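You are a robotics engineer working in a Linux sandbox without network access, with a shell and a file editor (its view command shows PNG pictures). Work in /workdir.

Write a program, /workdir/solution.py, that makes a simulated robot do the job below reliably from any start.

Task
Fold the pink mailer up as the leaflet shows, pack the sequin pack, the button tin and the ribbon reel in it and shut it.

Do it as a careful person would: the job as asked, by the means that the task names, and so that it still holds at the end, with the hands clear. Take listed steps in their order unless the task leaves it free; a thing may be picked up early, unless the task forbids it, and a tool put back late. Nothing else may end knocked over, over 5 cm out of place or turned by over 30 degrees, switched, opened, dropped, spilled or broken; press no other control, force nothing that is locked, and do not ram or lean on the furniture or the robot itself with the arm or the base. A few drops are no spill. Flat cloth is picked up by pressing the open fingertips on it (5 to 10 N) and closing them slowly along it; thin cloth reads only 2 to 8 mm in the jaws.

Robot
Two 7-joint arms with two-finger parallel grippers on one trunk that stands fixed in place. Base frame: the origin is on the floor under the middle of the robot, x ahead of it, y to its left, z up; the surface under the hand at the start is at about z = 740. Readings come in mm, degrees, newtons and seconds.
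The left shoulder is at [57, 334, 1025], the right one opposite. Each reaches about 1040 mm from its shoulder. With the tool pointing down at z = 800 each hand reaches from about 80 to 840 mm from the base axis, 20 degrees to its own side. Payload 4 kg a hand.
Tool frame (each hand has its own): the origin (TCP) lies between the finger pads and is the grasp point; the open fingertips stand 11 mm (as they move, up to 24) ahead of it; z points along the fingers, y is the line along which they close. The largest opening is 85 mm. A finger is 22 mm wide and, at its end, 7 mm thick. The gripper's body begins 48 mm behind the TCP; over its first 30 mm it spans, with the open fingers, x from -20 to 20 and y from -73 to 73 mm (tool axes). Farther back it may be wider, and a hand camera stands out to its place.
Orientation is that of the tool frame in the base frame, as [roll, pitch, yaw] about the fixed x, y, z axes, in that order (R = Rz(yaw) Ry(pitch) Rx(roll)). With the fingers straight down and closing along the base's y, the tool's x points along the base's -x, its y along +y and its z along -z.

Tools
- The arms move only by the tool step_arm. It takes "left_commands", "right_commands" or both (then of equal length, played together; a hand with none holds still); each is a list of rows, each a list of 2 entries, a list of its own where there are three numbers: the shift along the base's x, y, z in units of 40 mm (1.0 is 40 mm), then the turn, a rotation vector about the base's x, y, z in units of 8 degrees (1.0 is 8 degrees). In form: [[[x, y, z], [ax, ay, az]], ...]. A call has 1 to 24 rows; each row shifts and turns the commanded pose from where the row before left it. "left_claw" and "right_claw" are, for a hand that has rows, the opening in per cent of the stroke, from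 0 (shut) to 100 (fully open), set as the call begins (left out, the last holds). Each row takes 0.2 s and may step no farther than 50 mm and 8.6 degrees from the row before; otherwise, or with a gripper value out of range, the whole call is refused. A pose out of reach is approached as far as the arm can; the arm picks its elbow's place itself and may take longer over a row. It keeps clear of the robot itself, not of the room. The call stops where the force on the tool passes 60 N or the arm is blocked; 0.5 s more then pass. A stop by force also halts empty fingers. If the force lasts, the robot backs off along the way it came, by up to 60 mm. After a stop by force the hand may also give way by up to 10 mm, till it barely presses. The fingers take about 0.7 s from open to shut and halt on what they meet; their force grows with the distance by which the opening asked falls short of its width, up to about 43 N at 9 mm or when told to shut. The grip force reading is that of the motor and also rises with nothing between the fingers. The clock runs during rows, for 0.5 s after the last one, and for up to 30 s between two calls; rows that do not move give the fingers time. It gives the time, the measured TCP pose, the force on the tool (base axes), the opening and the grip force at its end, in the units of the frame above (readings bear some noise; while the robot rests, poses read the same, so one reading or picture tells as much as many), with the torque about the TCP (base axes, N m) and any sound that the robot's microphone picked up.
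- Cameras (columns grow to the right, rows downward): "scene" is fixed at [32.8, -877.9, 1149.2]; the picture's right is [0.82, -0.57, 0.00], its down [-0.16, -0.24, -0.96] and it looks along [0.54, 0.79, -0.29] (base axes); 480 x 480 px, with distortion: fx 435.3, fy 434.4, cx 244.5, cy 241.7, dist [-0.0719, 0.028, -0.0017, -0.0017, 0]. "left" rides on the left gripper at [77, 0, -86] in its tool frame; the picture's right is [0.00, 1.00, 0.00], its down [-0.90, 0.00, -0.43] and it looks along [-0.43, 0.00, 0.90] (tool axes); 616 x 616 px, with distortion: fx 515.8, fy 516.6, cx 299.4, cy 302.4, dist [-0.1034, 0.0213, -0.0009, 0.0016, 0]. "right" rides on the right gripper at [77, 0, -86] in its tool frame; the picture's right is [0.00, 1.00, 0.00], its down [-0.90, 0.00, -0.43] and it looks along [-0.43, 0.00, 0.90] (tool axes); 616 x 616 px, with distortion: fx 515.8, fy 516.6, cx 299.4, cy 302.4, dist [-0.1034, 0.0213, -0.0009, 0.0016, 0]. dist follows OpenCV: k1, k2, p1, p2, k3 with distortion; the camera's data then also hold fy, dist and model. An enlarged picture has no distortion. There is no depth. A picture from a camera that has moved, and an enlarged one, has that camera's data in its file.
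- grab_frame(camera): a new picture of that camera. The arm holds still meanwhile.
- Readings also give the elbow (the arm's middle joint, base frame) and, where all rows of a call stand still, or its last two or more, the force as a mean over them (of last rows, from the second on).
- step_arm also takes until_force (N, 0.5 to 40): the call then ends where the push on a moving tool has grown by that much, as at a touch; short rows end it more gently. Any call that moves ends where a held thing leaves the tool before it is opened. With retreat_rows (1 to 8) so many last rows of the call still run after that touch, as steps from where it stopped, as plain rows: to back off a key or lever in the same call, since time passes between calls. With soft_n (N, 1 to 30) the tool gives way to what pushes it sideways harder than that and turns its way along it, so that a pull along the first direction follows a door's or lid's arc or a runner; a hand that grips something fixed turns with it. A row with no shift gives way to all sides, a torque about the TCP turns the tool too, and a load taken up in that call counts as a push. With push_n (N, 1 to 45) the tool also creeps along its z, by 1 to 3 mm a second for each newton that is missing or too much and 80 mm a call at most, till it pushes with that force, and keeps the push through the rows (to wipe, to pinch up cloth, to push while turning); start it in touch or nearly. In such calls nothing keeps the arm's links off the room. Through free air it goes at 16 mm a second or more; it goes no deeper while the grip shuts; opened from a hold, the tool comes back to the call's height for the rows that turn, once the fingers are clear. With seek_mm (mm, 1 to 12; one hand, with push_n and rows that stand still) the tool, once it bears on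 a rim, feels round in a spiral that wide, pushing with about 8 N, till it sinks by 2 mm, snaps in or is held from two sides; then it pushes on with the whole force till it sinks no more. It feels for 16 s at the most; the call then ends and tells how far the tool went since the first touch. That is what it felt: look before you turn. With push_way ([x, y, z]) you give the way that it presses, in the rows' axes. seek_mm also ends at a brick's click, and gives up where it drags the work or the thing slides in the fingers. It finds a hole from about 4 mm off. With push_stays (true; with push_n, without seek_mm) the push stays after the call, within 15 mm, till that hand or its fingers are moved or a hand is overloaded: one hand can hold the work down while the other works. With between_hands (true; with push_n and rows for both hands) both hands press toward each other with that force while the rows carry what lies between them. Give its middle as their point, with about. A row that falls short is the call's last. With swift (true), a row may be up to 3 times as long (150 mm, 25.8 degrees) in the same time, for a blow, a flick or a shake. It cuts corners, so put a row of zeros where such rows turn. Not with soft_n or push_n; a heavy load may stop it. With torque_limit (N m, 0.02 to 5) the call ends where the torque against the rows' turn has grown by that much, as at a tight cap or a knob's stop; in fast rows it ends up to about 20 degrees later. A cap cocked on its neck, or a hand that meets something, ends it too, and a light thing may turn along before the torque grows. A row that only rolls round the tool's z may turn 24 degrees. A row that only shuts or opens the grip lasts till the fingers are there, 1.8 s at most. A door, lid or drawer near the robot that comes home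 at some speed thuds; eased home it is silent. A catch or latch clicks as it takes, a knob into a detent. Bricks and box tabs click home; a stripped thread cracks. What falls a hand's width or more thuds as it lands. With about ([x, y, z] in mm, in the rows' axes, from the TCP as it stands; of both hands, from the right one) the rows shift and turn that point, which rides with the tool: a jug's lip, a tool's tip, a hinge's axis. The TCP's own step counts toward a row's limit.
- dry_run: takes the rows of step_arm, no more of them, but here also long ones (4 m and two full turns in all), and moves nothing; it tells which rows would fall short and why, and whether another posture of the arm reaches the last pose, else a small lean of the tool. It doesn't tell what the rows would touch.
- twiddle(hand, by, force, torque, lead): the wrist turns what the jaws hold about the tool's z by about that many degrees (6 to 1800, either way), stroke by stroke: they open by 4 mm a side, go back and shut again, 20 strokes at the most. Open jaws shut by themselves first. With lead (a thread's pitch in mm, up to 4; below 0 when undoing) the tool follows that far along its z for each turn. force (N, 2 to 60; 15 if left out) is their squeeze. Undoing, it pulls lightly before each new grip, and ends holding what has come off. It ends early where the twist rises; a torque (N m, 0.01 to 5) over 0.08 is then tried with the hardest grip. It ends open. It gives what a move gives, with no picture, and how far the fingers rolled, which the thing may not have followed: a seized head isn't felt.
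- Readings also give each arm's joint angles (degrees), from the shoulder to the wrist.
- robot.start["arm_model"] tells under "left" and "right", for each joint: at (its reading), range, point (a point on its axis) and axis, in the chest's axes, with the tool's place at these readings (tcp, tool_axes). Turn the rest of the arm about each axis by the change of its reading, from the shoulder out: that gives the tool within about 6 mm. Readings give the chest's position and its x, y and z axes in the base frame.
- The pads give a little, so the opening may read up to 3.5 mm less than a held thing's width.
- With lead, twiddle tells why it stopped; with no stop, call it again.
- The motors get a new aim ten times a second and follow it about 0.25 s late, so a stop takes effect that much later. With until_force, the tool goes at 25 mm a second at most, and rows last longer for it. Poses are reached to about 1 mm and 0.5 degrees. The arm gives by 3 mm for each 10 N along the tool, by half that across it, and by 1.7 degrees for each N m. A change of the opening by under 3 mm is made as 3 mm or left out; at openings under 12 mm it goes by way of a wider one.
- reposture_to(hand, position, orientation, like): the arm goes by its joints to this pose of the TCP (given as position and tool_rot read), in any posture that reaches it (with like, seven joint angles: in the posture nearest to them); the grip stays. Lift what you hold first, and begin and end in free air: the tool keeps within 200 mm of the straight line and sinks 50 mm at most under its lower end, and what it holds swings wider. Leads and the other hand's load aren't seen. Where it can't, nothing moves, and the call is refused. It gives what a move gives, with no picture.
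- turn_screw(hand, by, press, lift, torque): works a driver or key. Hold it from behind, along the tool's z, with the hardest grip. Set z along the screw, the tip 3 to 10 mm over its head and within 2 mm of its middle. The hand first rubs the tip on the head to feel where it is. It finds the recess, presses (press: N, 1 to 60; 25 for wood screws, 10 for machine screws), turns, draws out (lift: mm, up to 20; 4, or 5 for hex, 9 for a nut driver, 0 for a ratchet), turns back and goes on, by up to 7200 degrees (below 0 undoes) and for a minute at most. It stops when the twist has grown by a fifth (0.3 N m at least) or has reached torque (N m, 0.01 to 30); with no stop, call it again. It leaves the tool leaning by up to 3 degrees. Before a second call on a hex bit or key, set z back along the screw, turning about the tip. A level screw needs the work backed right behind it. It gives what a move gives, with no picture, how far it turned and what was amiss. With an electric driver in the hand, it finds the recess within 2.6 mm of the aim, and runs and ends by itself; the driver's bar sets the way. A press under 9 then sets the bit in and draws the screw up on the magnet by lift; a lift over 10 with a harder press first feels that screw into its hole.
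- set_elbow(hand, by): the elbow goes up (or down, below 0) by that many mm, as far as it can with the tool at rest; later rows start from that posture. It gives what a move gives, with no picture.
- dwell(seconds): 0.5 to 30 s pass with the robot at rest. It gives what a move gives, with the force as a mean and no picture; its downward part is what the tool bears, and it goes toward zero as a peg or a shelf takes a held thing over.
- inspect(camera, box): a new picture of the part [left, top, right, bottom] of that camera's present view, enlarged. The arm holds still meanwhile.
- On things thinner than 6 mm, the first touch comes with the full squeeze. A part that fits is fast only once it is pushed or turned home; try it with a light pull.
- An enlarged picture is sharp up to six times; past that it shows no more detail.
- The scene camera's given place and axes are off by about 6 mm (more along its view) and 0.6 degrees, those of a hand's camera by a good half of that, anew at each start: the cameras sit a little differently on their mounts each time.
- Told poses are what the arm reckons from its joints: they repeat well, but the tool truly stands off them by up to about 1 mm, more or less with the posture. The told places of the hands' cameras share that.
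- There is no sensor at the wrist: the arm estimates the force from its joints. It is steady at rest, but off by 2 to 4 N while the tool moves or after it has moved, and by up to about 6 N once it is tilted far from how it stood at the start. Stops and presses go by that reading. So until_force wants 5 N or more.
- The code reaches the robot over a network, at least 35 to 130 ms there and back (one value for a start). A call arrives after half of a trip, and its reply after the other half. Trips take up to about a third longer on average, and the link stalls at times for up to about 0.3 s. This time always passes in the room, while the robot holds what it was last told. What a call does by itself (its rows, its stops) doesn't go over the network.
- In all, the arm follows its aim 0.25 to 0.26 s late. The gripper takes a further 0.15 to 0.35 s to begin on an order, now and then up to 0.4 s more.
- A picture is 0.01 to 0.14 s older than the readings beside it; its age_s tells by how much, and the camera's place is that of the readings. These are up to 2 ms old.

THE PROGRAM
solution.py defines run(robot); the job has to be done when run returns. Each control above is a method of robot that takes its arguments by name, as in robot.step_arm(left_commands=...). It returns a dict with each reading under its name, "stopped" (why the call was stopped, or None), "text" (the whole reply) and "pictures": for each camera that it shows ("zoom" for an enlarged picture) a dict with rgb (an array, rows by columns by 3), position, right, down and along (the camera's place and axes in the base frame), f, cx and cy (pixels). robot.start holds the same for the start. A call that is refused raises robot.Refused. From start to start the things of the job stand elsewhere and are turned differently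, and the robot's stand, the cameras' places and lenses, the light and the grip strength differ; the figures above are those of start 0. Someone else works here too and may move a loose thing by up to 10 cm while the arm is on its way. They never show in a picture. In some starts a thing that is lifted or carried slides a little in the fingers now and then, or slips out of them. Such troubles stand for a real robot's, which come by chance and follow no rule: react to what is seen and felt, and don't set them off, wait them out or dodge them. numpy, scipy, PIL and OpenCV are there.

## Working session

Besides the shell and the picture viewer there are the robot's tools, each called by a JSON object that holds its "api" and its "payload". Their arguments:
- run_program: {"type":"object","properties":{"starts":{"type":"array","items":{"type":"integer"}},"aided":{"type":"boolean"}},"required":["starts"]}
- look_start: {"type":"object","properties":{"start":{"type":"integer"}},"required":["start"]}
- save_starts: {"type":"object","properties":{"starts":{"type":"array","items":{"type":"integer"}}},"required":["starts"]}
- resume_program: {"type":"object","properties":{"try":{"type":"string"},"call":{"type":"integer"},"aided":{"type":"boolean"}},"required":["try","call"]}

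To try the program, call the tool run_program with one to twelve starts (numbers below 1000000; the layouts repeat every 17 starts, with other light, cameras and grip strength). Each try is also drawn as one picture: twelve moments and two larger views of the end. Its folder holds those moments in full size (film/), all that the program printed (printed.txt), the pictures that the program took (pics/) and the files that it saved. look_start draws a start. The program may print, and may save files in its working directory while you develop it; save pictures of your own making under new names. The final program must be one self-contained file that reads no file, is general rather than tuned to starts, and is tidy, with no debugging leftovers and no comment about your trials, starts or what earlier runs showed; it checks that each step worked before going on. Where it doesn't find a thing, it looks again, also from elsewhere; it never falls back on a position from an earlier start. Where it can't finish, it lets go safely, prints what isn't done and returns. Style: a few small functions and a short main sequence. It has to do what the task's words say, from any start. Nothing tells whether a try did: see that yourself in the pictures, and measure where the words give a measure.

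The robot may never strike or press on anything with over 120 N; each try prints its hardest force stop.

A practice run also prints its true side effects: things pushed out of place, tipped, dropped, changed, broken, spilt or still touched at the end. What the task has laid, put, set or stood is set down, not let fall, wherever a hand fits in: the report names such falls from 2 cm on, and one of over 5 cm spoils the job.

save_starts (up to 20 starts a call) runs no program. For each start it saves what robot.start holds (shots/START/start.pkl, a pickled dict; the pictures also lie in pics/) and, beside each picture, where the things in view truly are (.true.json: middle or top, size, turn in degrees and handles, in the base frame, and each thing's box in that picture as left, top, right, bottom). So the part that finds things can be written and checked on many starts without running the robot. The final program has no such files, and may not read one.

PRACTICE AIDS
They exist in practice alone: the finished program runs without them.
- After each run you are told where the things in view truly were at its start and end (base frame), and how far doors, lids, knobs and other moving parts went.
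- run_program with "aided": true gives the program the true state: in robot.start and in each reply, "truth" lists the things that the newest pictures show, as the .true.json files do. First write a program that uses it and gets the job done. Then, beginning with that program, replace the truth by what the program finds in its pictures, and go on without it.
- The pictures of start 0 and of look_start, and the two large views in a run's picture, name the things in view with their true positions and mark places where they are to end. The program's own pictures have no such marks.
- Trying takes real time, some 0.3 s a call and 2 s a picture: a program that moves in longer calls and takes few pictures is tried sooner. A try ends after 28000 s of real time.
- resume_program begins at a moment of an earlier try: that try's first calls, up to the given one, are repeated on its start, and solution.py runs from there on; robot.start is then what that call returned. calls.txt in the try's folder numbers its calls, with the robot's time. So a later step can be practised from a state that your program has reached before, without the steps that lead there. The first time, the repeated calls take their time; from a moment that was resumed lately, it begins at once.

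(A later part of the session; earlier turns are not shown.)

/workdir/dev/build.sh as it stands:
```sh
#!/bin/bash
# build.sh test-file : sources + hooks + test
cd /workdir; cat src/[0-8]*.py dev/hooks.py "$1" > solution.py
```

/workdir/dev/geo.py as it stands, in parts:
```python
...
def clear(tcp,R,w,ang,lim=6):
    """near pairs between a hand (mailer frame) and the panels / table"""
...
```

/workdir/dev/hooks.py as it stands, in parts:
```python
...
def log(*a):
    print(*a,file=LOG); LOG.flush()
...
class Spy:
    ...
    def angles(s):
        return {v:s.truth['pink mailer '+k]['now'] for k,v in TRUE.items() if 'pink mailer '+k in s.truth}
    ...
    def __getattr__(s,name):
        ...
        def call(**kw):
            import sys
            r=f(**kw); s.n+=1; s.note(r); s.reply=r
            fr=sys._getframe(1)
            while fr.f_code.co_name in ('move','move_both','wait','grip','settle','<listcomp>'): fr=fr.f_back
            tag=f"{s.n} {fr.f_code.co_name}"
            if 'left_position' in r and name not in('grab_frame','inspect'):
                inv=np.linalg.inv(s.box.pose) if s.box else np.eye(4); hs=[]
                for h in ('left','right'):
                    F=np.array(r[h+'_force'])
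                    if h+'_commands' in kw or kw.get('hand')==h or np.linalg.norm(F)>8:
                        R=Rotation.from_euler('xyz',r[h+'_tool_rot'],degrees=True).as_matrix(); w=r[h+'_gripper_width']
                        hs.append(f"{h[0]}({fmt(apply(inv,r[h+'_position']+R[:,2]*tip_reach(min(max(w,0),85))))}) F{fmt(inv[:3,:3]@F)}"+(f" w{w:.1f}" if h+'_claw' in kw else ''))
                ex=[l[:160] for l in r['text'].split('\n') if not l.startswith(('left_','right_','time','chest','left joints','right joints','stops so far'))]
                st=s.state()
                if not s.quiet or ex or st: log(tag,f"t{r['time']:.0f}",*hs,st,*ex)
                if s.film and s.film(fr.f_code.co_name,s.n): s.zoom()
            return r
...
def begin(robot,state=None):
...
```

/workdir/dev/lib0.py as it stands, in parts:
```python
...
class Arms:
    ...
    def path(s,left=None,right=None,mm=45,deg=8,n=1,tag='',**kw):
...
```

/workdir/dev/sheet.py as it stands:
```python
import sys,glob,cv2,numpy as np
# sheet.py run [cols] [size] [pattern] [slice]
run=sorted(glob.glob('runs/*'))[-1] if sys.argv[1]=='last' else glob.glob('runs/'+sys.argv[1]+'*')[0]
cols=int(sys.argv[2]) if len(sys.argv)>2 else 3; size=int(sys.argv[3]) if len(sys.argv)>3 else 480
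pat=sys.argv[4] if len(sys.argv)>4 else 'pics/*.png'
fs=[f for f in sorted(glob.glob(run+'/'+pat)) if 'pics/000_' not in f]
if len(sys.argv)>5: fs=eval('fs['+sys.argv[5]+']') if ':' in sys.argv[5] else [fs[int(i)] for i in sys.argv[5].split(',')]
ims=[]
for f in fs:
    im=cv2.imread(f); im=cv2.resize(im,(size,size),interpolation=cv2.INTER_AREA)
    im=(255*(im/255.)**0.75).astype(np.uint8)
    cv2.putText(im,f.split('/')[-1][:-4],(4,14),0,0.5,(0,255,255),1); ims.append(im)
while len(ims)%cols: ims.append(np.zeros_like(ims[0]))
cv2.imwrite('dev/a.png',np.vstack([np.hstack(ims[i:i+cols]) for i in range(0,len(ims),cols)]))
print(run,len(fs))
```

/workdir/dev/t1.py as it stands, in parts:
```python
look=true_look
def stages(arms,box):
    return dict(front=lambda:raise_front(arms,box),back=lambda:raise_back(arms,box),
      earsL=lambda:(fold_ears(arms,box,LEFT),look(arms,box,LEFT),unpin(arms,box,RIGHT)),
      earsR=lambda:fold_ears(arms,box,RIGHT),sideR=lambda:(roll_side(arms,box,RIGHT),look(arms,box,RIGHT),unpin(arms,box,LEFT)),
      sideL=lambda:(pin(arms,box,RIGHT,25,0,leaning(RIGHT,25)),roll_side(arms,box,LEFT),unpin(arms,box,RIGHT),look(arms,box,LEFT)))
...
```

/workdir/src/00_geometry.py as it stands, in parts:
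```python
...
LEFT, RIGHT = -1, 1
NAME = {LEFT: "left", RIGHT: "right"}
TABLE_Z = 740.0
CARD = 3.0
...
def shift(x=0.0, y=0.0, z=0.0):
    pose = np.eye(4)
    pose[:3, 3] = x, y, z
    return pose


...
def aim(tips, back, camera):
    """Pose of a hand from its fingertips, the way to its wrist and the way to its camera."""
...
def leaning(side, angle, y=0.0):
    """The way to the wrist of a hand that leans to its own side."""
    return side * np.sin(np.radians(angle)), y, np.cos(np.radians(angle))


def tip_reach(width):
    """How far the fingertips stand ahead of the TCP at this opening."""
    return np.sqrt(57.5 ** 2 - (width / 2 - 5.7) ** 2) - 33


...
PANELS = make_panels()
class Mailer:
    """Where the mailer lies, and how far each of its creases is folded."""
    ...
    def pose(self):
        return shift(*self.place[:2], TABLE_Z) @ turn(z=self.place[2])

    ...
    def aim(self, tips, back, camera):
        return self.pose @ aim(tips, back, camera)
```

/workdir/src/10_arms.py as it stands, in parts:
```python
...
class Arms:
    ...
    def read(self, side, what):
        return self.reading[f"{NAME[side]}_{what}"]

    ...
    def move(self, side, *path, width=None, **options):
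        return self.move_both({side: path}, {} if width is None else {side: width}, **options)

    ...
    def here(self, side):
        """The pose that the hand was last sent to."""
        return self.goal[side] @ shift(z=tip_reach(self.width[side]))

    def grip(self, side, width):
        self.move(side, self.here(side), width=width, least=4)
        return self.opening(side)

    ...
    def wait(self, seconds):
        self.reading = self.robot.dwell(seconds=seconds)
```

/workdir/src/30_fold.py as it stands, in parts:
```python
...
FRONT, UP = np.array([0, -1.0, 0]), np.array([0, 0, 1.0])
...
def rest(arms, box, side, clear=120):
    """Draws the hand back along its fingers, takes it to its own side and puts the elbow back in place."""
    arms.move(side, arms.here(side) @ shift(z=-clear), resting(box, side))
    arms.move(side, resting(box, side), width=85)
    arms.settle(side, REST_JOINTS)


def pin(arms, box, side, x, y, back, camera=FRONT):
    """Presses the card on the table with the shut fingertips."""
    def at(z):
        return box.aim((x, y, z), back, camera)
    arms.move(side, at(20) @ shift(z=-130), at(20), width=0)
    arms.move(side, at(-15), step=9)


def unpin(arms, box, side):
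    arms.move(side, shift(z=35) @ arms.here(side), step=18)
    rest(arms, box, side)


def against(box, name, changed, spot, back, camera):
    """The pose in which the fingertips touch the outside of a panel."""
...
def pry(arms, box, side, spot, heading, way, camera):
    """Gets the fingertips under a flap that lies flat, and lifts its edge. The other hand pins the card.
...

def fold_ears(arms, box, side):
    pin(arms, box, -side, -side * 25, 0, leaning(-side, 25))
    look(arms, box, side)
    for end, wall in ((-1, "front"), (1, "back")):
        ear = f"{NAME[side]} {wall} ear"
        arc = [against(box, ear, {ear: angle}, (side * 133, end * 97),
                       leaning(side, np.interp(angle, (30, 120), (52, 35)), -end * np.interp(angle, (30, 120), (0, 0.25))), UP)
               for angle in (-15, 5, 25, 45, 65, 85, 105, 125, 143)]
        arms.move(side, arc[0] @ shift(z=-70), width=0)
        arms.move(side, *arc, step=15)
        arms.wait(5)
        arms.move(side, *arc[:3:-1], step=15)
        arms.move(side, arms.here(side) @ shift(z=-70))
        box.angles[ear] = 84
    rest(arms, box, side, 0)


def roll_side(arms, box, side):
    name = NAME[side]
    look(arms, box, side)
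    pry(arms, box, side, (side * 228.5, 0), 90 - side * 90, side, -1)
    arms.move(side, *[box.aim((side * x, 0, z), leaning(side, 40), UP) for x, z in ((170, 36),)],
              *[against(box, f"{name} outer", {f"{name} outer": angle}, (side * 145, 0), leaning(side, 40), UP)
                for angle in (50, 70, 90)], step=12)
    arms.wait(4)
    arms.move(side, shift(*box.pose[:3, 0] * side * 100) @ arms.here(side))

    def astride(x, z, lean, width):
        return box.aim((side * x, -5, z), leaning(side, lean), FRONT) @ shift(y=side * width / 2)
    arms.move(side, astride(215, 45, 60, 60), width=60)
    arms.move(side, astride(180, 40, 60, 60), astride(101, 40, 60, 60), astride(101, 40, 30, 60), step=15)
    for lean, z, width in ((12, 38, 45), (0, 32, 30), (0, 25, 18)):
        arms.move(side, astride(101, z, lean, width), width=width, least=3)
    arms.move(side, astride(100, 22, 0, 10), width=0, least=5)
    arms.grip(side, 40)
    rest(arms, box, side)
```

View /workdir/runs/014_start11/film.png

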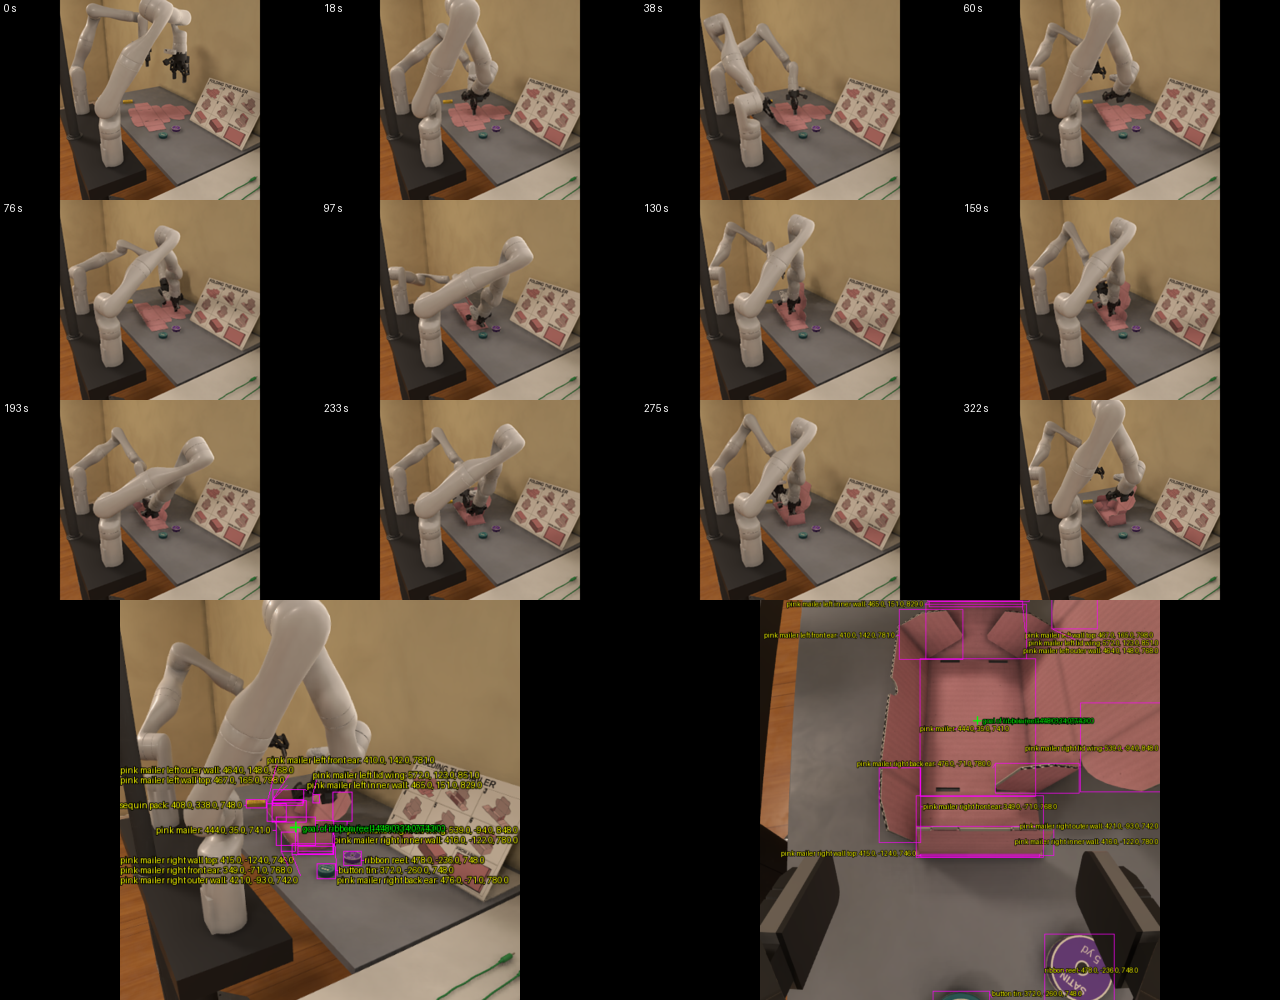

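```bash
cd /workdir && cat dev/geo.py dev/offline.py dev/fake.py
```

```text
"""offline kinematics + collision model"""
import numpy as np, pickle, cv2
from scipy.spatial.transform import Rotation as Rot
from scipy.spatial import cKDTree
S0=pickle.load(open('/workdir/shots/0/start.pkl','rb')); AM=S0['arm_model']; CH=np.array([0,0,1024.9])
def rod(a,t):
    K=np.array([[0,-a[2],a[1]],[a[2],0,-a[0]],[-a[1],a[0],0]]); return np.eye(3)+np.sin(t)*K+(1-np.cos(t))*K@K
for h in AM:
    for k in ('at','range','point','axis','tcp','tool_axes'): AM[h][k]=np.array(AM[h][k],float)
    AM[h]['axis']/=np.linalg.norm(AM[h]['axis'],axis=1)[:,None]
def fk(h,q):
    m=AM[h]; R=np.eye(3); t=np.zeros(3); P=[]; A=[]
    for i in range(7):
        P.append(R@m['point'][i]+t); A.append(R@m['axis'][i])
        Ri=rod(m['axis'][i],np.radians(q[i]-m['at'][i])); t=R@(m['point'][i]-Ri@m['point'][i])+t; R=R@Ri
    return R@m['tcp']+t+CH, R@m['tool_axes'].T, np.array(P)+CH, np.array(A)
def ik(h,q,p,R,it=12):
    q=np.array(q,float); lo,hi=AM[h]['range'].T
    for k in range(it):
        p0,R0,P,A=fk(h,q); e=np.r_[(p-p0)/300,Rot.from_matrix(R@R0.T).as_rotvec()]
        if np.abs(e).max()<3e-4: break
        J=np.vstack([np.cross(A,p0-P).T/300,A.T]); w=np.ones(7)
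        for _ in range(3):
            Jw=J*w; dq=np.degrees(w*(Jw.T@np.linalg.solve(Jw@Jw.T+1e-4*np.eye(6),e)))
            dq*=min(1,15/np.abs(dq).max())
            bad=((q+dq<lo)|(q+dq>hi))&(w>0)
            if not bad.any(): break
            w[bad]=0
        q=np.clip(q+dq,lo,hi)
    p0,R0,P,A=fk(h,q)
    return q,np.linalg.norm(p-p0),np.degrees(Rot.from_matrix(R@R0.T).magnitude())
def margin(h,q):
    lo,hi=AM[h]['range'].T; m=np.minimum(q-lo,hi-q); m[3]=min(hi[3]-q[3],q[3]-10); return m
def reach(w): return 11+np.sqrt(57.5**2-(w/2-5.7)**2)-44
def slab(a,b,ha,hb,step):
    """surface points of a bar from a to b (y,z), half thickness ha (in plane), hb (x)"""
    a,b=np.array(a,float),np.array(b,float); L=np.linalg.norm(b-a); u=(b-a)/L; n=np.array([-u[1],u[0]])
    S=np.linspace(0,L,int(L/step)+2); N=np.linspace(-ha,ha,int(2*ha/step)+2); X=np.linspace(-hb,hb,int(2*hb/step)+2)
    s,t,x=np.meshgrid(S,N,X,indexing='ij'); m=(np.abs(t)>=ha-1e-6)|(np.abs(x)>=hb-1e-6)|(s==0)|(s>=L-1e-6)
    yz=a+s[m][:,None]*u+t[m][:,None]*n; return np.c_[x[m],yz]
def box(x0,x1,y0,y1,z0,z1,step=6):
    p=slab(((y0+y1)/2,z0),((y0+y1)/2,z1),(y1-y0)/2,(x1-x0)/2,step); p[:,0]+=(x0+x1)/2; return p
_c={}
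def hand(w):
    w=round(w)
    if w in _c: return _c[w]
    t=reach(w); y=w/2; parts={}
    th=np.radians(np.interp(w,[0,85],[46,0])); drv=np.array([30.6+31.7*np.cos(th-0.119),-83.5+31.7*np.sin(th-0.119)])
    for s,nm in ((1,'+'),(-1,'-')):
        f=np.array([1,s,1])
        parts['pad'+nm]=np.vstack([box(-11,11,y,y+3.3,t-2,t,2),box(-11,11,y,y+7,t-37.5,t-2,2)])*f
        parts['fing'+nm]=box(-7,7,y+7,y+13,t-38,t-8,2.5)*f
        parts['link'+nm]=np.vstack([slab((y+1,t-42),(y+31,t-43),6,13.5,3),slab((y+25,t-44),drv,6,13.5,4),slab((y+7.5,t-45),(13.2,-77.5),6,19.5,4),slab((30,-83.5),drv,7,13.5,5)])*f
    parts['palm']=np.vstack([box(-19,19,-20,20,-60,-48),box(-19,19,-40,40,-95,-66)])
    a=np.linspace(0,2*np.pi,36); z=np.arange(-330,-93,6.); A,Z=np.meshgrid(a,z); r=np.where(Z<-230,46,38)
    parts['wrist']=np.c_[(r*np.cos(A)).ravel(),(r*np.sin(A)).ravel(),Z.ravel()]
    parts['box']=box(-54,-31,-16,16,-120,-78); parts['cam']=np.vstack([box(64,96,-13,13,-118,-79),box(37,66,-5,5,-128,-105)]); parts['vis']=box(33,72,-45,45,-165,-128)
    _c[w]=parts; return parts
def mir(p): return [(-x,y) for x,y in p[::-1]]
EAR=[(95,61.5),(145,61.5),(149.5,66),(149.5,105),(125,118.5),(95,120)]
WING=[(87,125),(96,126.5),(105,131),(114,138),(123,147),(133,160),(141,173),(141,211),(87,231)]
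# name: parent, hinge point, hinge axis, polygon (flat)
PAN={'floor':(None,None,None,[(-98.2,-59),(98.2,-59),(98.2,59),(-98.2,59)]),
 'F':('floor',(0,-59),(-1,0),[(-95,-121),(95,-121),(95,-59),(-95,-59)]),
 'B':('floor',(0,59),(1,0),[(-95,59),(95,59),(95,122),(-95,122)]),
 'lid':('B',(0,122),(1,0),[(-87,122),(87,122),(87,236.3),(-87,236.3)]),
 'tuck':('lid',(0,236.3),(1,0),[(-82,236.3),(82,236.3),(82,275),(77,287),(64,293.5),(-64,293.5),(-77,287),(-82,275)])}
for s,n in ((1,'R'),(-1,'L')):
    f=(lambda p:p) if s>0 else mir
    PAN[n+'o']=('floor',(s*98.2,0),(0,-s),f([(98.2,-60.3),(161.4,-60.3),(161.4,60.3),(98.2,60.3)]))
    PAN[n+'t']=(n+'o',(s*161.4,0),(0,-s),f([(161.4,-56.5),(168.2,-56.5),(168.2,56.5),(161.4,56.5)]))
    PAN[n+'i']=(n+'t',(s*168.2,0),(0,-s),f([(168.2,-56.5),(228.5,-53),(231.5,-42),(231.5,42),(228.5,53),(168.2,56.5)]))
    PAN[n+'be']=('B',(s*95,0),(0,-s),f(EAR)); PAN[n+'fe']=('F',(s*95,0),(0,-s),f([(x,-y) for x,y in EAR[::-1]]))
    PAN[n+'w']=('lid',(s*87,0),(0,-s),f(WING))
def frames(ang):
    F={'floor':(np.eye(3),np.zeros(3))}
    for n,(par,hp,ax,poly) in PAN.items():
        if par:
            Ri=rod(np.array([*ax,0.]),np.radians(ang.get(n,0))); c=np.array([*hp,1.5]); R,t=F[par]; F[n]=(R@Ri,R@(c-Ri@c)+t)
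    return F
def pdist(pts,poly):
    P=np.array(poly,float); E=np.roll(P,-1,0)-P; N=np.c_[E[:,1],-E[:,0]]/np.linalg.norm(E,axis=1)[:,None]
    d=(pts[:,:2]@N.T-(N*P).sum(1)).max(1); z=np.abs(pts[:,2]-1.5)-1.5
    return np.where((d>0)|(z>0),np.hypot(np.maximum(d,0),np.maximum(z,0)),np.maximum(d,z))
def clear(tcp,R,w,ang,lim=6):
    """near pairs between a hand (mailer frame) and the panels / table"""
    out=[]; F=frames(ang); parts={k:v@R.T+tcp for k,v in hand(w).items()}
    for k,p in parts.items():
        if p[:,2].min()<lim and not k.startswith(('pad','fing')) or p[:,2].min()<-1.5: out.append((k,'table',p[:,2].min()))
        for n,(Rn,t) in F.items():
            d=pdist((p-t)@Rn,PAN[n][3]).min()
            if d<lim: out.append((k,n,d))
    return out
def gap(a,b):
    A=np.vstack([v@a[1].T+a[0] for v in hand(a[2]).values()])[::2]; B=np.vstack([v@b[1].T+b[0] for v in hand(b[2]).values()])[::2]
    return cKDTree(A).query(B,distance_upper_bound=99)[0].min()
def draw(hands,ang,view,size=400,scale=0.9,c=(0,20,90)):
    az,el=np.radians(view); v=np.array([np.sin(az)*np.cos(el),-np.cos(az)*np.cos(el),np.sin(el)]); r=np.array([np.cos(az),np.sin(az),0]); u=np.cross(v,r)
    im=np.full((size,size,3),255,np.uint8); pr=lambda P: np.c_[size/2+scale*(P-c)@r,size/2-scale*(P-c)@u].astype(np.int32)
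    for (tcp,R,w),col in zip(hands,((160,60,0),(0,110,0))):
        for k,p in hand(w).items():
            hull=cv2.convexHull(pr(p@R.T+tcp)) if not k.startswith('link') else None
            if hull is not None: cv2.polylines(im,[hull],True,col,1)
            else:
                for x,y in pr(p@R.T+tcp):
                    if 0<=x<size and 0<=y<size: im[y,x]=col
    for n,(R,t) in frames(ang).items():
        cv2.polylines(im,[pr(np.c_[PAN[n][3],np.full(len(PAN[n][3]),1.5)]@R.T+t)],True,(120,80,255),1)
    return im
import sys,os; sys.path.insert(0,'/workdir/dev'); os.makedirs('/tmp/off',exist_ok=True); os.chdir('/tmp/off')
import fake
for place in eval(sys.argv[1]):
    g={}; exec(compile(open('/workdir/solution.py').read(),'solution','exec'),g)
    r=fake.Fake(15,place); r.verbose=len(sys.argv)>2
    init=g['Spy'].__init__
    def quiet(s,robot): init(s,robot); s.quiet=True; s.zoom=lambda *a,**k:None
    g['Spy'].__init__=quiet
    g['run'](r); print('==',place,'time',round(r.t))
    for l in open('log.txt'): print(l.replace(' F0,0,0','').rstrip())
"""kinematic stand-in for the robot: reach, joint margins, hand-hand gap"""
import sys,os,pickle,numpy as np
sys.path.insert(0,'/workdir/dev'); import geo
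from scipy.spatial.transform import Rotation as Rot
class Refused(Exception): pass
class Fake:
    Refused=Refused
    def __init__(s,start,place):
        d=pickle.load(open(f'/workdir/shots/{start}/start.pkl','rb')); s.place=place
        s.q={h:np.array(d[h+'_joint angles'],float) for h in ('left','right')}; s.w={h:85. for h in s.q}; s.t=0
        s.cmd={h:geo.fk(h,s.q[h])[:2] for h in s.q}; s.start=s.reply(); s.start['pictures']=d['pictures']; s.verbose=False; s.bad=[]; s.worst={}; s.gaps=True; s.trace=[]
    def reply(s,text=''):
        r={'stopped':None,'text':text,'time':s.t}
        for h in s.q:
            p,R=geo.fk(h,s.q[h])[:2]
            r.update({h+'_position':p,h+'_tool_rot':Rot.from_matrix(R).as_euler('xyz',degrees=True),h+'_force':np.zeros(3),h+'_gripper_width':s.w[h],h+'_joint angles':s.q[h].copy()})
        return r
    def step_arm(s,**kw):
        H=[h for h in s.q if h+'_commands' in kw]; notes={}
        for h in H:
            if h+'_claw' in kw: assert 0<=kw[h+'_claw']<=100.001; s.w[h]=kw[h+'_claw']*.85
        N=len(kw[H[0]+'_commands']); assert 1<=N<=24
        for i in range(N):
            for h in H:
                d,a=map(np.array,kw[h+'_commands'][i]); assert np.linalg.norm(d)*40<=50 and np.linalg.norm(a)*8<=8.6
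                p,R=s.cmd[h]; s.cmd[h]=p+40*d,Rot.from_rotvec(a*8,degrees=True).as_matrix()@R
                q,e,ea=geo.ik(h,s.q[h],*s.cmd[h]); dq=np.abs(q-s.q[h]).max(); s.q[h]=q
                if e>1 or ea>1: notes[h+' SHORT']=max(notes.get(h+' SHORT',0),round(e+ea))
                m=geo.margin(h,q)
                s.worst[h]=min(s.worst.get(h,99),m.min()-e-ea)
                if m.min()<8: k=f'{h} j{m.argmin()+1}'; notes[k]=min(notes.get(k,99),round(m.min()))
                if dq>25: notes[h+' fast']=max(notes.get(h+' fast',0),round(dq))
                P=geo.fk(h,q)[2]
                if P[3:,2].min()<740+62: notes[h+' low']=round(P[3:,2].min()-740)
            if s.gaps and (i%2==0 or i==N-1):
                a,b=[(*s.cmd[h],s.w[h]) for h in s.q]
                if np.linalg.norm(a[0]-b[0])<330:
                    g=geo.gap(a,b)
                    if g<22: notes['gap']=min(notes.get('gap',99),round(g))
            s.trace.append({h:(*s.cmd[h],s.w[h]) for h in s.q}|{'moving':H})
        s.t+=0.2*N+0.6
        t=' '.join(f'{k}={v}' for k,v in notes.items())
        if s.verbose: t+=' q '+' '.join(str(np.round(s.q[h]).astype(int)) for h in H)
        return s.reply(t or 'time')
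    def reposture_to(s,hand,position,orientation,like):
        s.cmd[hand]=np.array(position),Rot.from_euler('xyz',orientation,degrees=True).as_matrix()
        s.q[hand]=geo.ik(hand,like,*s.cmd[hand],it=40)[0]; s.t+=2; return s.reply('time')
    def dwell(s,seconds): s.t+=seconds; return s.reply('time')
```

```bash
cd /workdir && cat > dev/chk.py <<'EOF'
import sys,glob; sys.path.insert(0,'/workdir/dev'); import geo, numpy as np
exec(''.join(open(f).read() for f in sorted(glob.glob('/workdir/src/[0-8]*.py'))))
def sh(n): return {'front':'F','back':'B','lid':'lid','tuck':'tuck','floor':'floor'}.get(n) or n[0].upper()+''.join(w[0] for w in n.split()[1:])
def mk(**a):
    b=Mailer(0,0,0); inv={sh(n):n for n in PANELS}
    for k,v in a.items(): b.angles[inv[k]]=v
    return b
def H(pose,w):
    t=shift(z=-TABLE_Z)@pose@shift(z=-tip_reach(w)); return t[:3,3],t[:3,:3],w
def chk(tag,b,pose,w,changed={},lim=6,other=None):
    ang={sh(n):v for n,v in {**b.angles,**changed}.items()}
    best={}
    for k,n,d in geo.clear(*H(pose,w),ang,lim):
        key=(k.rstrip('+-').replace('fing','pad'),n); best[key]=min(best.get(key,99),d)
    print(tag,np.round(pose[:3,3]-[0,0,740]),' '.join(f'{k}/{n}:{d:.0f}' for (k,n),d in best.items()),'' if other is None else f'gap {geo.gap(H(pose,w),other):.0f}')
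EOF
cat > /tmp/e1.py <<'EOF'
exec(open('/workdir/dev/chk.py').read())
side=1
hold=H(mk().aim((-25,0,3),leaning(-1,25),FRONT),0)
for cam,nm in ((FRONT,'front'),(UP,'up')):
  for end,wall in ((-1,'front'),(1,'back')):
    b=mk(F=84,B=82,Rfe=82 if end>0 else 0); ear=f'right {wall} ear'; print(nm,ear)
    for a in (-15,15,45,75,105,125,143):
        p=against(b,ear,{ear:a},(139,end*76),leaning(side,np.interp(a,(30,120),(48,40)),-end*np.interp(a,(0,120),(-0.25,0.25))),cam)
        chk(a,b,p,0,{ear:a},5,hold)
EOF
python3 /tmp/e1.py
```

```text
front right front ear
-15 [134. -85.  16.] pad/Rfe:-0 gap inf
15 [141. -62.  18.] pad/Rfe:0 gap inf
45 [134. -38.  21.] pad/Rfe:0 gap inf
75 [115. -21.  23.] pad/Rfe:0 gap inf
105 [ 90. -17.  23.] pad/Rfe:-0 gap 98
125 [ 77. -20.  23.] pad/Rfe:0 gap 84
143 [ 66. -26.  22.] pad/Rfe:-0 gap 74
front right back ear
-15 [134.  85.  15.] pad/Rbe:-0 gap inf
15 [141.  63.  18.] pad/Rbe:0 gap inf
45 [134.  39.  22.] pad/Rbe:0 gap inf
75 [115.  21.  24.] pad/Rbe:-0 gap inf
105 [90. 18. 24.] pad/Rbe:0 gap 97
125 [77. 21. 24.] pad/Rbe:0 link/Rfe:1 gap 84
143 [66. 27. 23.] pad/Rbe:0 gap 74
up right front ear
-15 [134. -87.  16.] pad/Rfe:-0 gap inf
15 [141. -62.  18.] pad/Rfe:0 gap inf
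45 [134. -38.  21.] pad/Rfe:0 gap inf
75 [116. -21.  23.] pad/Rfe:0 gap inf
105 [ 93. -16.  23.] pad/Rfe:-0 gap 99
125 [ 78. -19.  23.] pad/Rfe:0 gap 84
143 [ 66. -26.  22.] pad/Rfe:0 gap 74
up right back ear
-15 [133.  88.  15.] pad/Rbe:-0 gap inf
15 [141.  63.  18.] pad/Rbe:-0 gap inf
45 [134.  39.  22.] pad/Rbe:0 gap inf
75 [116.  22.  24.] pad/Rbe:-0 gap inf
105 [93. 17. 25.] pad/Rbe:0 link/Rfe:1 gap 98
125 [78. 20. 24.] pad/Rbe:-0 link/Rfe:-1 gap 84
143 [66. 27. 23.] pad/Rbe:0 link/Rw:5 link/Rfe:-1 gap 74
```

```bash
cd /workdir && python3 - <<'EOF'
s=open('src/30_fold.py').read()
i=s.index('def fold_ears')
s=s[:i]+'''def fold_ears(arms, box, side):
    """Sweeps both ears in. They are pushed low down, where the push does not tip their walls."""
    pin(arms, box, -side, -side * 25, 0, leaning(-side, 25))
    look(arms, box, side)
    for end, wall in ((-1, "front"), (1, "back")):
        ear = f"{NAME[side]} {wall} ear"
        arc = [against(box, ear, {ear: angle}, (side * 138, end * 75),
                       leaning(side, np.interp(angle, (30, 120), (48, 40)), end * np.interp(angle, (0, 120), (0.25, -0.25))), FRONT)
               for angle in (-20, 5, 25, 45, 65, 85, 105, 125, 143)]
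        arms.move(side, arc[0] @ shift(z=-70), width=0)
        arms.move(side, *arc, step=15)
        arms.wait(4)
        arms.move(side, *arc[:3:-1], step=15)
        arms.move(side, arms.here(side) @ shift(z=-70))
        box.angles[ear] = 84
    rest(arms, box, side, 0)


def crease_side(arms, box, side):
    """Lifts the side flap and bends it at its foot and at its top, holding it loosely between the fingers."""
    name = NAME[side]

    def fork(outer, top, depth):
        panel = box.panel(f"{name} inner", {f"{name} outer": outer, f"{name} top": top, f"{name} inner": 0})
        return panel @ aim((side * (228.5 - depth), 0, CARD / 2), (side, 0, 0), FRONT)
    pry(arms, box, side, (side * 228.5, 0), 90 - side * 90, side, -1)
    arms.move(side, *[box.aim((side * x, 0, z), leaning(side, 35), UP) for x, z in ((185, 42), (150, 45))], step=12)
    arms.wait(2)
    arms.move(side, box.aim((side * 260, 0, 45), leaning(side, 40), UP), fork(12, 38, -45))
    arms.move(side, fork(12, 38, -45), width=60)
    arms.move(side, fork(12, 38, 32), step=20)
    arms.grip(side, 7)
    arms.move(side, fork(15, 70, 36), fork(20, 92, 36), step=12)
    arms.wait(1)
    arms.move(side, fork(45, 62, 36), fork(62, 52, 36), step=12)
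    arms.wait(2)
    arms.move(side, fork(38, 50, 36), step=12)
    arms.grip(side, 48)
    arms.move(side, fork(38, 50, -30))


def roll_side(arms, box, side):
    """Rolls the side flap over the ears with one finger outside and one inside, and pinches its tabs home."""
    def astride(x, z, lean, width):
        return box.aim((side * x, -5, z), leaning(side, lean), FRONT) @ shift(y=side * width / 2)
    arms.move(side, astride(230, 110, 35, 48), astride(235, 35, 55, 48))
    arms.move(side, astride(160, 35, 55, 48), astride(125, 45, 55, 48), astride(102, 53, 55, 48), step=12)
    arms.wait(1)
    arms.move(side, astride(102, 52, 35, 48), step=8)
    arms.move(side, astride(102, 50, 15, 48), step=8)
    arms.move(side, astride(102, 35, 0, 48), step=8)
    for z, width in ((28, 35), (23, 22)):
        arms.move(side, astride(102, z, 0, width), width=width)
    arms.move(side, astride(100, 21, 0, 10), width=0)
    arms.wait(1)
    arms.grip(side, 40)
    rest(arms, box, side)
'''
open('src/30_fold.py','w').write(s)
h=open('dev/hooks.py').read()
h=h.replace("if h+'_commands' in kw or kw.get('hand')==h or np.linalg.norm(F)>8:",
 "key=np.r_[r[h+'_position'],F/3]; moved=np.abs(key-s.last.get(h,key+9)).max()>2\n                    if h+'_commands' in kw or kw.get('hand')==h or moved:\n                        s.last[h]=key")
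open('dev/hooks.py','w').write(h)
EOF
cat > dev/t2.py <<'EOF'
def run(robot):
    spy,arms,box=begin(robot)
    look(arms,box,LEFT)
    fold_ears(arms,box,LEFT); unpin(arms,box,RIGHT); log('STAGE earsL',spy.n)
    fold_ears(arms,box,RIGHT); log('STAGE earsR',spy.n)
    look(arms,box,RIGHT)
    spy.film=lambda f,n: f in('crease_side','roll_side')
    crease_side(arms,box,RIGHT); log('STAGE creaseR',spy.n)
    roll_side(arms,box,RIGHT); log('STAGE rollR',spy.n); look(arms,box,RIGHT)
EOF
dev/build.sh dev/t2.py; python3 - <<'EOF'
import sys; sys.path.insert(0,'/workdir/dev')
s=open('/workdir/dev/t2.py').read().replace("    look(arms,box,LEFT)\n","    box.angles.update(front=84,back=82)\n    for s in NAME: rest(arms,box,s,0)\n",1)
open('/tmp/t2o.py','w').write(s)
EOF
dev/build.sh /tmp/t2o.py; python3 dev/offline.py "[(500,120,-90),(549,-5,-99)]" | cut -c1-150; dev/build.sh dev/t2.py
```

```text
Traceback (most recent call last):
  File "/workdir/dev/offline.py", line 9, in <module>
    g['run'](r); print('==',place,'time',round(r.t))
    ~~~~~~~~^^^
  File "solution", line 441, in run
  File "solution", line 298, in fold_ears
NameError: name 'look' is not defined
```

```bash
cd /workdir && echo "look=true_look" >> dev/hooks.py; dev/build.sh /tmp/t2o.py; python3 dev/offline.py "[(500,120,-90),(549,-5,-99)]" | cut -c1-150; dev/build.sh dev/t2.py
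cat > /tmp/e2.py <<'EOF'
exec(open('/workdir/dev/chk.py').read())
side=1; name='right'
hold=H(mk().aim((-25,0,3),leaning(-1,25),FRONT),0)
box=mk(F=84,B=82,Rfe=82,Rbe=82,Lfe=82,Lbe=82)
for o,t,d,w in ((12,38,32,60),(15,70,36,7),(20,92,36,7),(45,62,36,7),(62,52,36,7),(38,50,36,48)):
    ch={f"{name} outer": o, f"{name} top": t, f"{name} inner": 0}
    chk((o,t),box,box.panel(f"{name} inner",ch) @ aim((side * (228.5 - d), 0, CARD / 2), (side, 0, 0), FRONT),w,ch,8,hold)
def astride(x, z, lean, width):
    return box.aim((side * x, -5, z), leaning(side, lean), FRONT) @ shift(y=side * width / 2)
for x,z,l,w,o,t,i in ((160,35,55,48,40,50,0),(102,53,55,48,88,55,0),(102,50,15,48,88,90,3),(102,35,0,48,88,90,35),(102,23,0,22,88,90,70),(100,21,0,10,90,90,90)):
    chk((x,z),box,astride(x,z,l,w),w,{"right outer":o,"right top":t,"right inner":i},8,hold)
EOF
python3 /tmp/e2.py
```

```text
== (500, 120, -90) time 148
9 fold_ears t20 l(-181,-105,60) w0.0  left j7=3
10 fold_ears t24 l(-67,-27,21)  left j7=4
12 fold_ears t30 l(-122,-26,21)  left j7=7
13 fold_ears t31 l(-171,-25,71)  left j7=4
14 fold_ears t33 l(-181,105,59) w0.0  left j7=0
15 fold_ears t37 l(-67,28,22)  left j7=1
STAGE earsL 25
28 fold_ears t65 r(181,-105,60) w0.0  right j4=3
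29 fold_ears t69 r(67,-27,21)  right j4=4
33 fold_ears t78 r(181,105,59) w0.0  right j7=5
34 fold_ears t82 r(67,28,22)  right j7=5
STAGE earsR 40
STAGE creaseR 59
60 roll_side t129 r(221,-5,55)  right j7=5
61 roll_side t132 r(88,-5,73)  right j7=6
STAGE rollR 73
== (549, -5, -99) time 148
9 fold_ears t20 l(-181,-105,60) w0.0  left j7=5
10 fold_ears t24 l(-67,-27,21)  left j7=5
12 fold_ears t30 l(-122,-26,21)  left j7=5
13 fold_ears t31 l(-171,-25,71)  left j7=3
14 fold_ears t33 l(-182,96,53) w0.0  left j7=0 left SHORT=16 left fast=53
15 fold_ears t37 l(-67,28,22)  left SHORT=15 left j7=0 left j6=7 left j2=0 left low=46
17 fold_ears t43 l(-122,27,22)  left j2=0 left low=57
18 fold_ears t44 l(-171,25,72)  left j2=7
19 rest t47 l(-225,-20,200)  left j6=3
20 rest t48 l(-225,-20,200) w85.0  left j6=4
STAGE earsL 25
28 fold_ears t65 r(181,-105,60) w0.0  right j4=2
29 fold_ears t70 r(67,-27,21)  right j4=3 right j7=6
33 fold_ears t78 r(181,105,59) w0.0  right j7=0
34 fold_ears t82 r(67,28,22)  right j7=1
STAGE earsR 40
STAGE creaseR 59
60 roll_side t129 r(221,-5,55)  right j7=1
61 roll_side t132 r(88,-5,73)  right j7=2
STAGE rollR 73
(12, 38) [183.   0.  42.]  gap inf
(15, 70) [162.   0.  49.] pad/Ri:2 link/Ri:3 gap inf
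(20, 92) [146.   0.  52.] pad/Ri:2 link/Ri:3 gap 62
(45, 62) [134.   0.  76.] pad/Ri:2 link/Ri:3 gap 66
(62, 52) [115.   0.  86.] pad/Ri:2 link/Ri:3 gap 44
(38, 50) [149.   0.  71.]  gap inf
(160, 35) [146.  -5.  55.] pad/Ri:-1 link/Ri:2 gap inf
(102, 53) [88. -5. 73.] pad/Ri:5 pad/Ro:1 pad/Rbe:5 pad/Rfe:-1 gap 78
(102, 50) [79. -5. 56.] pad/Ri:-1 pad/Ro:1 pad/Rt:5 pad/Rbe:5 pad/Rfe:-1 gap 41
(102, 35) [78. -5. 35.] pad/Ri:-1 pad/Ro:0 pad/Rt:2 pad/Rbe:3 pad/Rfe:-1 link/Ro:7 link/Rt:6 gap 23
(102, 23) [91. -5. 23.] pad/Ri:-1 pad/Ro:0 pad/Rt:3 pad/Rbe:1 pad/Rfe:-1 link/Ro:1 link/Rt:3 link/Rbe:5 link/Rfe:2 gap 34
(100, 21) [95. -5. 21.] pad/Ro:0 pad/Rt:5 pad/Ri:-0 link/Ro:1 link/Rt:2 link/Ri:1 pad/Rbe:1 pad/Rfe:-1 link/Rbe:4 link/Rfe:0 gap 39
```

```bash
cd /workdir && sed -i 's/for cam,nm in .*/for cam,nm in ((FRONT+0.6*UP,"mix"),):/' /tmp/e1.py && python3 /tmp/e1.py && sed -i 's/(0.25, -0.25))), FRONT)/(0.25, -0.25))), FRONT + 0.6 * UP)/' src/30_fold.py && sed -i 's/, 55, 48)/, 52, 48)/g' src/30_fold.py && dev/build.sh /tmp/t2o.py; python3 dev/offline.py "[(500,120,-90),(549,-5,-99)]" | cut -c1-150; dev/build.sh dev/t2.py
```

```text
mix right front ear
-15 [134. -86.  16.] pad/Rfe:-0 gap inf
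15 [141. -62.  18.] pad/Rfe:0 gap inf
45 [133. -37.  21.] pad/Rfe:0 gap inf
75 [113. -20.  23.] pad/Rfe:0 gap inf
105 [ 92. -16.  23.] pad/Rfe:-0 gap inf
125 [ 78. -20.  23.] pad/Rfe:0 gap 85
143 [ 66. -26.  22.] pad/Rfe:0 gap 75
mix right back ear
-15 [134.  87.  15.] pad/Rbe:-0 gap inf
15 [141.  62.  18.] pad/Rbe:-0 gap inf
45 [134.  39.  22.] pad/Rbe:-0 gap inf
75 [116.  22.  24.] pad/Rbe:0 gap inf
105 [90. 18. 24.] pad/Rbe:0 gap 97
125 [75. 22. 24.] pad/Rbe:0 link/Rfe:-1 gap 82
143 [65. 28. 23.] pad/Rbe:0 link/Rfe:2 gap 74
== (500, 120, -90) time 144
9 fold_ears t19 l(-181,-106,60) w0.0  left j7=7
10 fold_ears t23 l(-67,-27,21)  left j7=7
STAGE earsL 24
27 fold_ears t61 r(181,-106,60) w0.0  right j4=3
28 fold_ears t65 r(67,-27,21)  right j4=4
STAGE earsR 39
STAGE creaseR 58
59 roll_side t124 r(220,-5,54)  right j7=8
STAGE rollR 72
== (549, -5, -99) time 146
14 fold_ears t32 l(-180,103,59) w0.0  left SHORT=5 left j4=-1 left fast=91
15 fold_ears t36 l(-32,72,3)  left SHORT=104 left j4=-1 left fast=35 left j7=1 left j6=1
17 fold_ears t43 l(-109,107,18)  left SHORT=104 left j6=1
18 fold_ears t44 l(-176,100,81)  left SHORT=97 left j6=1
19 rest t46 l(-225,-20,200)  left SHORT=94 left j6=1 left j7=1 left fast=61
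STAGE earsL 25
28 fold_ears t63 r(181,-106,60) w0.0  right j4=2
29 fold_ears t68 r(67,-27,21)  right j4=3
STAGE earsR 40
STAGE creaseR 59
60 roll_side t127 r(220,-5,54)  right j7=3
61 roll_side t130 r(87,-5,72)  right j7=4
STAGE rollR 73
```

```bash
cd /workdir && sed -i 's/(0, 120), (0.25, -0.25)/(0, 120), (0.05, -0.25)/; s/arms.move(side, arc\[0\] @ shift(z=-70), width=0)/arms.move(side, arc[0] @ shift(z=-55), width=0)/' src/30_fold.py && dev/build.sh /tmp/t2o.py; python3 dev/offline.py "[(500,120,-90),(549,-5,-99),(520,130,-90)]" | cut -c1-150; dev/build.sh dev/t2.py; sed -n 53,57p runs/014_start15/calls.txt
```

```text
== (500, 120, -90) time 142
STAGE earsL 24
STAGE earsR 39
STAGE creaseR 58
59 roll_side t123 r(220,-5,54)  right j7=8
STAGE rollR 72
== (549, -5, -99) time 145
STAGE earsL 25
STAGE earsR 40
STAGE creaseR 59
60 roll_side t125 r(220,-5,54)  right j7=3
61 roll_side t129 r(87,-5,72)  right j7=4
STAGE rollR 73
== (520, 130, -90) time 142
STAGE earsL 24
STAGE earsR 39
STAGE creaseR 58
59 roll_side t123 r(220,-5,54)  right j7=7
60 roll_side t127 r(87,-5,72)  right j7=7
STAGE rollR 72
53 120.3 s step_arm
54 121.6 s step_arm
55 123.1 s reposture_to
56 123.2 s grab_frame
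57 126.7 s step_arm
```

{"api": "resume_program", "payload": {"try": "014_start15", "call": 55, "aided": true}}

```text
start 15: the program ran to its end; ended at 266 s after 96 calls; force stops 0; side effects: trim mailer is still touched; picture: runs/015_start15/film.png
truly, at the start (base frame, mm): pink mailer middle [530.0, -3.0, 741.0], turned -94.0 degrees; sequin pack middle [460.0, 423.0, 748.0], turned 19.0 degrees; pink mailer inside top [534.0, -4.0, 743.0], turned -94.0 degrees; button tin middle [371.0, -319.0, 748.0], turned 6.0 degrees; ribbon reel middle [487.0, -328.0, 748.0], turned 5.0 degrees; pink mailer left inner wall middle [544.0, 195.0, 741.0], turned to 0.0 degrees (shut 90.0, open 0.0); pink mailer left wall top middle [542.0, 161.0, 741.0], turned to 0.0 degrees (shut 90.0, open 0.0); pink mailer left outer wall middle [539.0, 126.0, 741.0], turned to -0.0 degrees (shut 90.0, open 0.0); pink mailer left front ear middle [450.0, 124.0, 741.0], turned to -0.0 degrees (shut 90.0, open 0.0); pink mailer left back ear middle [627.0, 111.0, 741.0], turned to 0.0 degrees (shut 90.0, open 0.0); pink mailer right inner wall middle [516.0, -202.0, 741.0], turned to 0.0 degrees (shut 90.0, open 0.0); pink mailer front wall middle [440.0, 3.0, 741.0], turned to 0.0 degrees (shut 90.0, open 0.0); pink mailer right wall top middle [518.0, -168.0, 741.0], turned to 0.0 degrees (shut 90.0, open 0.0); pink mailer right outer wall middle [521.0, -133.0, 741.0], turned to -0.0 degrees (shut 90.0, open 0.0); pink mailer left lid wing middle [717.0, 94.0, 741.0], turned to 0.0 degrees (shut 90.0, open 0.0); pink mailer right front ear middle [432.0, -118.0, 741.0], turned to -0.0 degrees (shut 90.0, open 0.0)
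truly, at the end (base frame, mm): pink mailer middle [538.0, -11.0, 741.0], turned -93.0 degrees; pink mailer inside top [542.0, -11.0, 743.0], turned -93.0 degrees; button tin middle [371.0, -319.0, 748.0], turned 6.0 degrees; ribbon reel middle [487.0, -328.0, 748.0], turned 5.0 degrees; pink mailer left front ear middle [503.0, 90.0, 777.0], turned to 81.1 degrees (shut 90.0, open 0.0); pink mailer left back ear middle [584.0, 87.0, 777.0], turned to 77.8 degrees (shut 90.0, open 0.0); pink mailer back wall middle [604.0, -14.0, 772.0], turned to 77.2 degrees (shut 90.0, open 0.0); pink mailer front wall middle [473.0, -8.0, 772.0], turned to 77.4 degrees (shut 90.0, open 0.0); pink mailer left outer wall middle [545.0, 119.0, 742.0], turned to 0.0 degrees (shut 90.0, open 0.0); pink mailer left wall top middle [546.0, 154.0, 742.0], turned to -0.0 degrees (shut 90.0, open 0.0); pink mailer lid middle [623.0, -15.0, 859.0], turned to 0.5 degrees (shut 90.0, open 0.0); pink mailer left lid wing middle [627.0, 95.0, 860.0], turned to 4.8 degrees (shut 90.0, open 0.0); pink mailer right front ear middle [494.0, -107.0, 777.0], turned to 82.9 degrees (shut 90.0, open 0.0); pink mailer right back ear middle [574.0, -112.0, 777.0], turned to 80.2 degrees (shut 90.0, open 0.0); pink mailer left inner wall middle [548.0, 188.0, 742.0], turned to -0.0 degrees (shut 90.0, open 0.0); pink mailer right outer wall middle [533.0, -129.0, 766.0], turned to 51.8 degrees (shut 90.0, open 0.0)
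truly, parts that move: pink mailer left inner wall turns from 90 (shut) to 0 (open) degrees: 0 at the start, 0 to 0 on the way, -0 at the end; pink mailer left wall top turns from 90 (shut) to 0 (open) degrees: 0 at the start, 0 to 0 on the way, -0 at the end; pink mailer left outer wall turns from 90 (shut) to 0 (open) degrees: -0 at the start, -0 to 0.9 on the way, 0 at the end; pink mailer left front ear turns from 90 (shut) to 0 (open) degrees: -0 at the start, -19 to 143.4 on the way, 81.1 at the end; pink mailer left back ear turns from 90 (shut) to 0 (open) degrees: 0 at the start, -15.7 to 139.3 on the way, 77.8 at the end; pink mailer right inner wall turns from 90 (shut) to 0 (open) degrees: 0 at the start, 0 to 111 on the way, 109 at the end; pink mailer front wall turns from 90 (shut) to 0 (open) degrees: 0 at the start, 0 to 143.3 on the way, 77.4 at the end; pink mailer right wall top turns from 90 (shut) to 0 (open) degrees: 0 at the start, 0 to 61.3 on the way, 39 at the end
```

```bash
cd /workdir && cut -c1-210 runs/015_start15/log.txt | grep -v -E " (rest|pin|unpin) "; python3 dev/sheet.py last 6 260 'pics/*zoom*.png'
```

```text
1 look M536,-2,742,-93,0 Lw=5 Lfe=-6 Lbe=-3 Rt=1 Rfe=-6 Rbe=-3
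4 look 
5 fold_ears t131 l(-170,-93,51) F0,1,0 w0.0 
6 fold_ears t135 l(-66,-27,21) F-1,2,-0 M537,-1,741,-93,0 F=82 Lfe=143
7 fold_ears t139 
8 fold_ears t141 l(-120,-27,22) F0,1,-0 F=79 Lfe=82
9 fold_ears t142 l(-170,-19,71) F0,-1,-1 
10 fold_ears t144 l(-171,93,49) F0,0,-1 w0.0 
11 fold_ears t148 l(-66,27,23) F-1,-0,0 B=80 Lbe=139
12 fold_ears t153 
13 fold_ears t155 l(-123,27,23) F1,0,0 B=78 Lbe=80
14 fold_ears t157 l(-172,20,71) F0,-0,-1 
STAGE earsL 21
24 look 
25 fold_ears t176 r(171,-93,49) F1,0,1 w0.0 
26 fold_ears t180 r(67,-29,24) F3,-1,0 F=77 Rfe=143
27 fold_ears t185 
28 fold_ears t187 r(121,-28,23) F2,0,1 Rfe=83
29 fold_ears t188 r(170,-20,73) F1,0,-0 M537,-2,741,-93,0
30 fold_ears t189 r(170,93,47) F0,-2,0 w0.0 
31 fold_ears t193 r(66,29,24) F1,-1,-0 Rbe=140
32 fold_ears t198 M538,-2,741,-93,0
33 fold_ears t200 r(123,29,24) F1,-1,0 B=76 Rbe=80
34 fold_ears t201 r(172,20,73) F2,-1,0 
STAGE earsR 37
38 look 
39 pry t208 r(254,-0,20) F1,-0,1 w19.6 
40 pry t209 r(247,-1,0) F1,-1,3 
41 pry t210 r(241,-0,0) F12,1,5 
42 pry t212 r(240,-1,10) F11,2,0 Rt=5 Ri=5
43 pry t214 r(232,0,8) F8,1,3 Rt=8 Ri=8 Ro=3
44 pry t216 r(213,-1,32) F3,1,-0 Rt=11 Ri=10 Ro=16
45 crease_side t218 r(150,-1,44) F2,-0,-1 Rt=8 Ri=2 Ro=50
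47 crease_side t220 
49 crease_side t224 l(-25,1,3) F-6,-6,33 r(233,-0,100) F0,-1,-0 M539,-2,741,-93,0
51 crease_side t225 r(232,-1,99) F0,-0,1 w59.9 
53 crease_side t227 r(183,-1,40) F2,-0,-0 Ro=24
55 crease_side t228 r(181,-1,41) F-1,-1,-0 w8.1 Rt=12 Ri=7 Ro=22
57 crease_side t230 l(-25,0,4) F-2,-1,3 r(165,-0,47) F1,1,1 Rt=23 Ri=22 Ro=27 stopped in row 5 (right hand): the held thing left the tool; the commanded pose is now the measured one
59 crease_side t232 
61 crease_side t234 r(115,0,85) F-2,1,-4 M539,-3,743,-93,1 Rt=17 Ri=16 Ro=73 Rfe=84 Rbe=84
62 zoom M539,-3,742,-93,1
63 crease_side t236 
65 crease_side t238 r(148,0,71) F-2,0,-1 M539,-4,742,-93,1 Rt=15 Ri=14 Ro=50 Rfe=83 Rbe=80
67 crease_side t241 r(149,-0,73) F-0,-0,-0 w47.6 M539,-4,741,-93,0 Rt=10 Ri=9 Ro=46
69 crease_side t242 r(152,-0,138) F0,-0,-2 Rt=9
STAGE creaseR 70
71 roll_side t244 r(220,-5,55) F2,-1,1 Ro=37
73 roll_side t247 r(88,-5,73) F3,-1,-0 M539,-2,741,-93,0 Rt=21 Ri=17 Ro=94 Rfe=106 Rbe=105
75 roll_side t249 
77 roll_side t250 r(83,-5,68) F2,-1,1 M540,-1,741,-93,0 Rt=41 Ri=21 Rfe=108
79 roll_side t251 r(79,-5,59) F3,0,4 Rt=61 Ri=29 Rbe=107
81 roll_side t252 r(78,-4,39) F-1,0,4 F=76 Rt=43 Ri=88 Ro=92 Rfe=97 Rbe=96
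83 roll_side t254 r(81,-5,34) F-3,-0,8 w36.4 M540,-2,741,-93,0 Rt=40 Ri=99 Ro=90 Rfe=92 Rbe=92
85 roll_side t255 r(85,-5,33) F-7,0,11 w33.3 M539,-3,741,-93,0 Rt=37 Ri=107 Ro=89 Rfe=89 Rbe=89
87 roll_side t256 r(86,-5,32) F-10,1,12 w31.9 M539,-4,742,-93,0 Ri=109
88 zoom M539,-5,742,-93,0
89 roll_side t258 M539,-5,741,-93,0 Ri=111
91 roll_side t260 r(91,-4,27) F-3,1,7 w41.2 M539,-6,741,-93,0 F=77 B=77 Rt=39 Ri=109
STAGE rollR 95
96 look 
runs/015_start15 24
```

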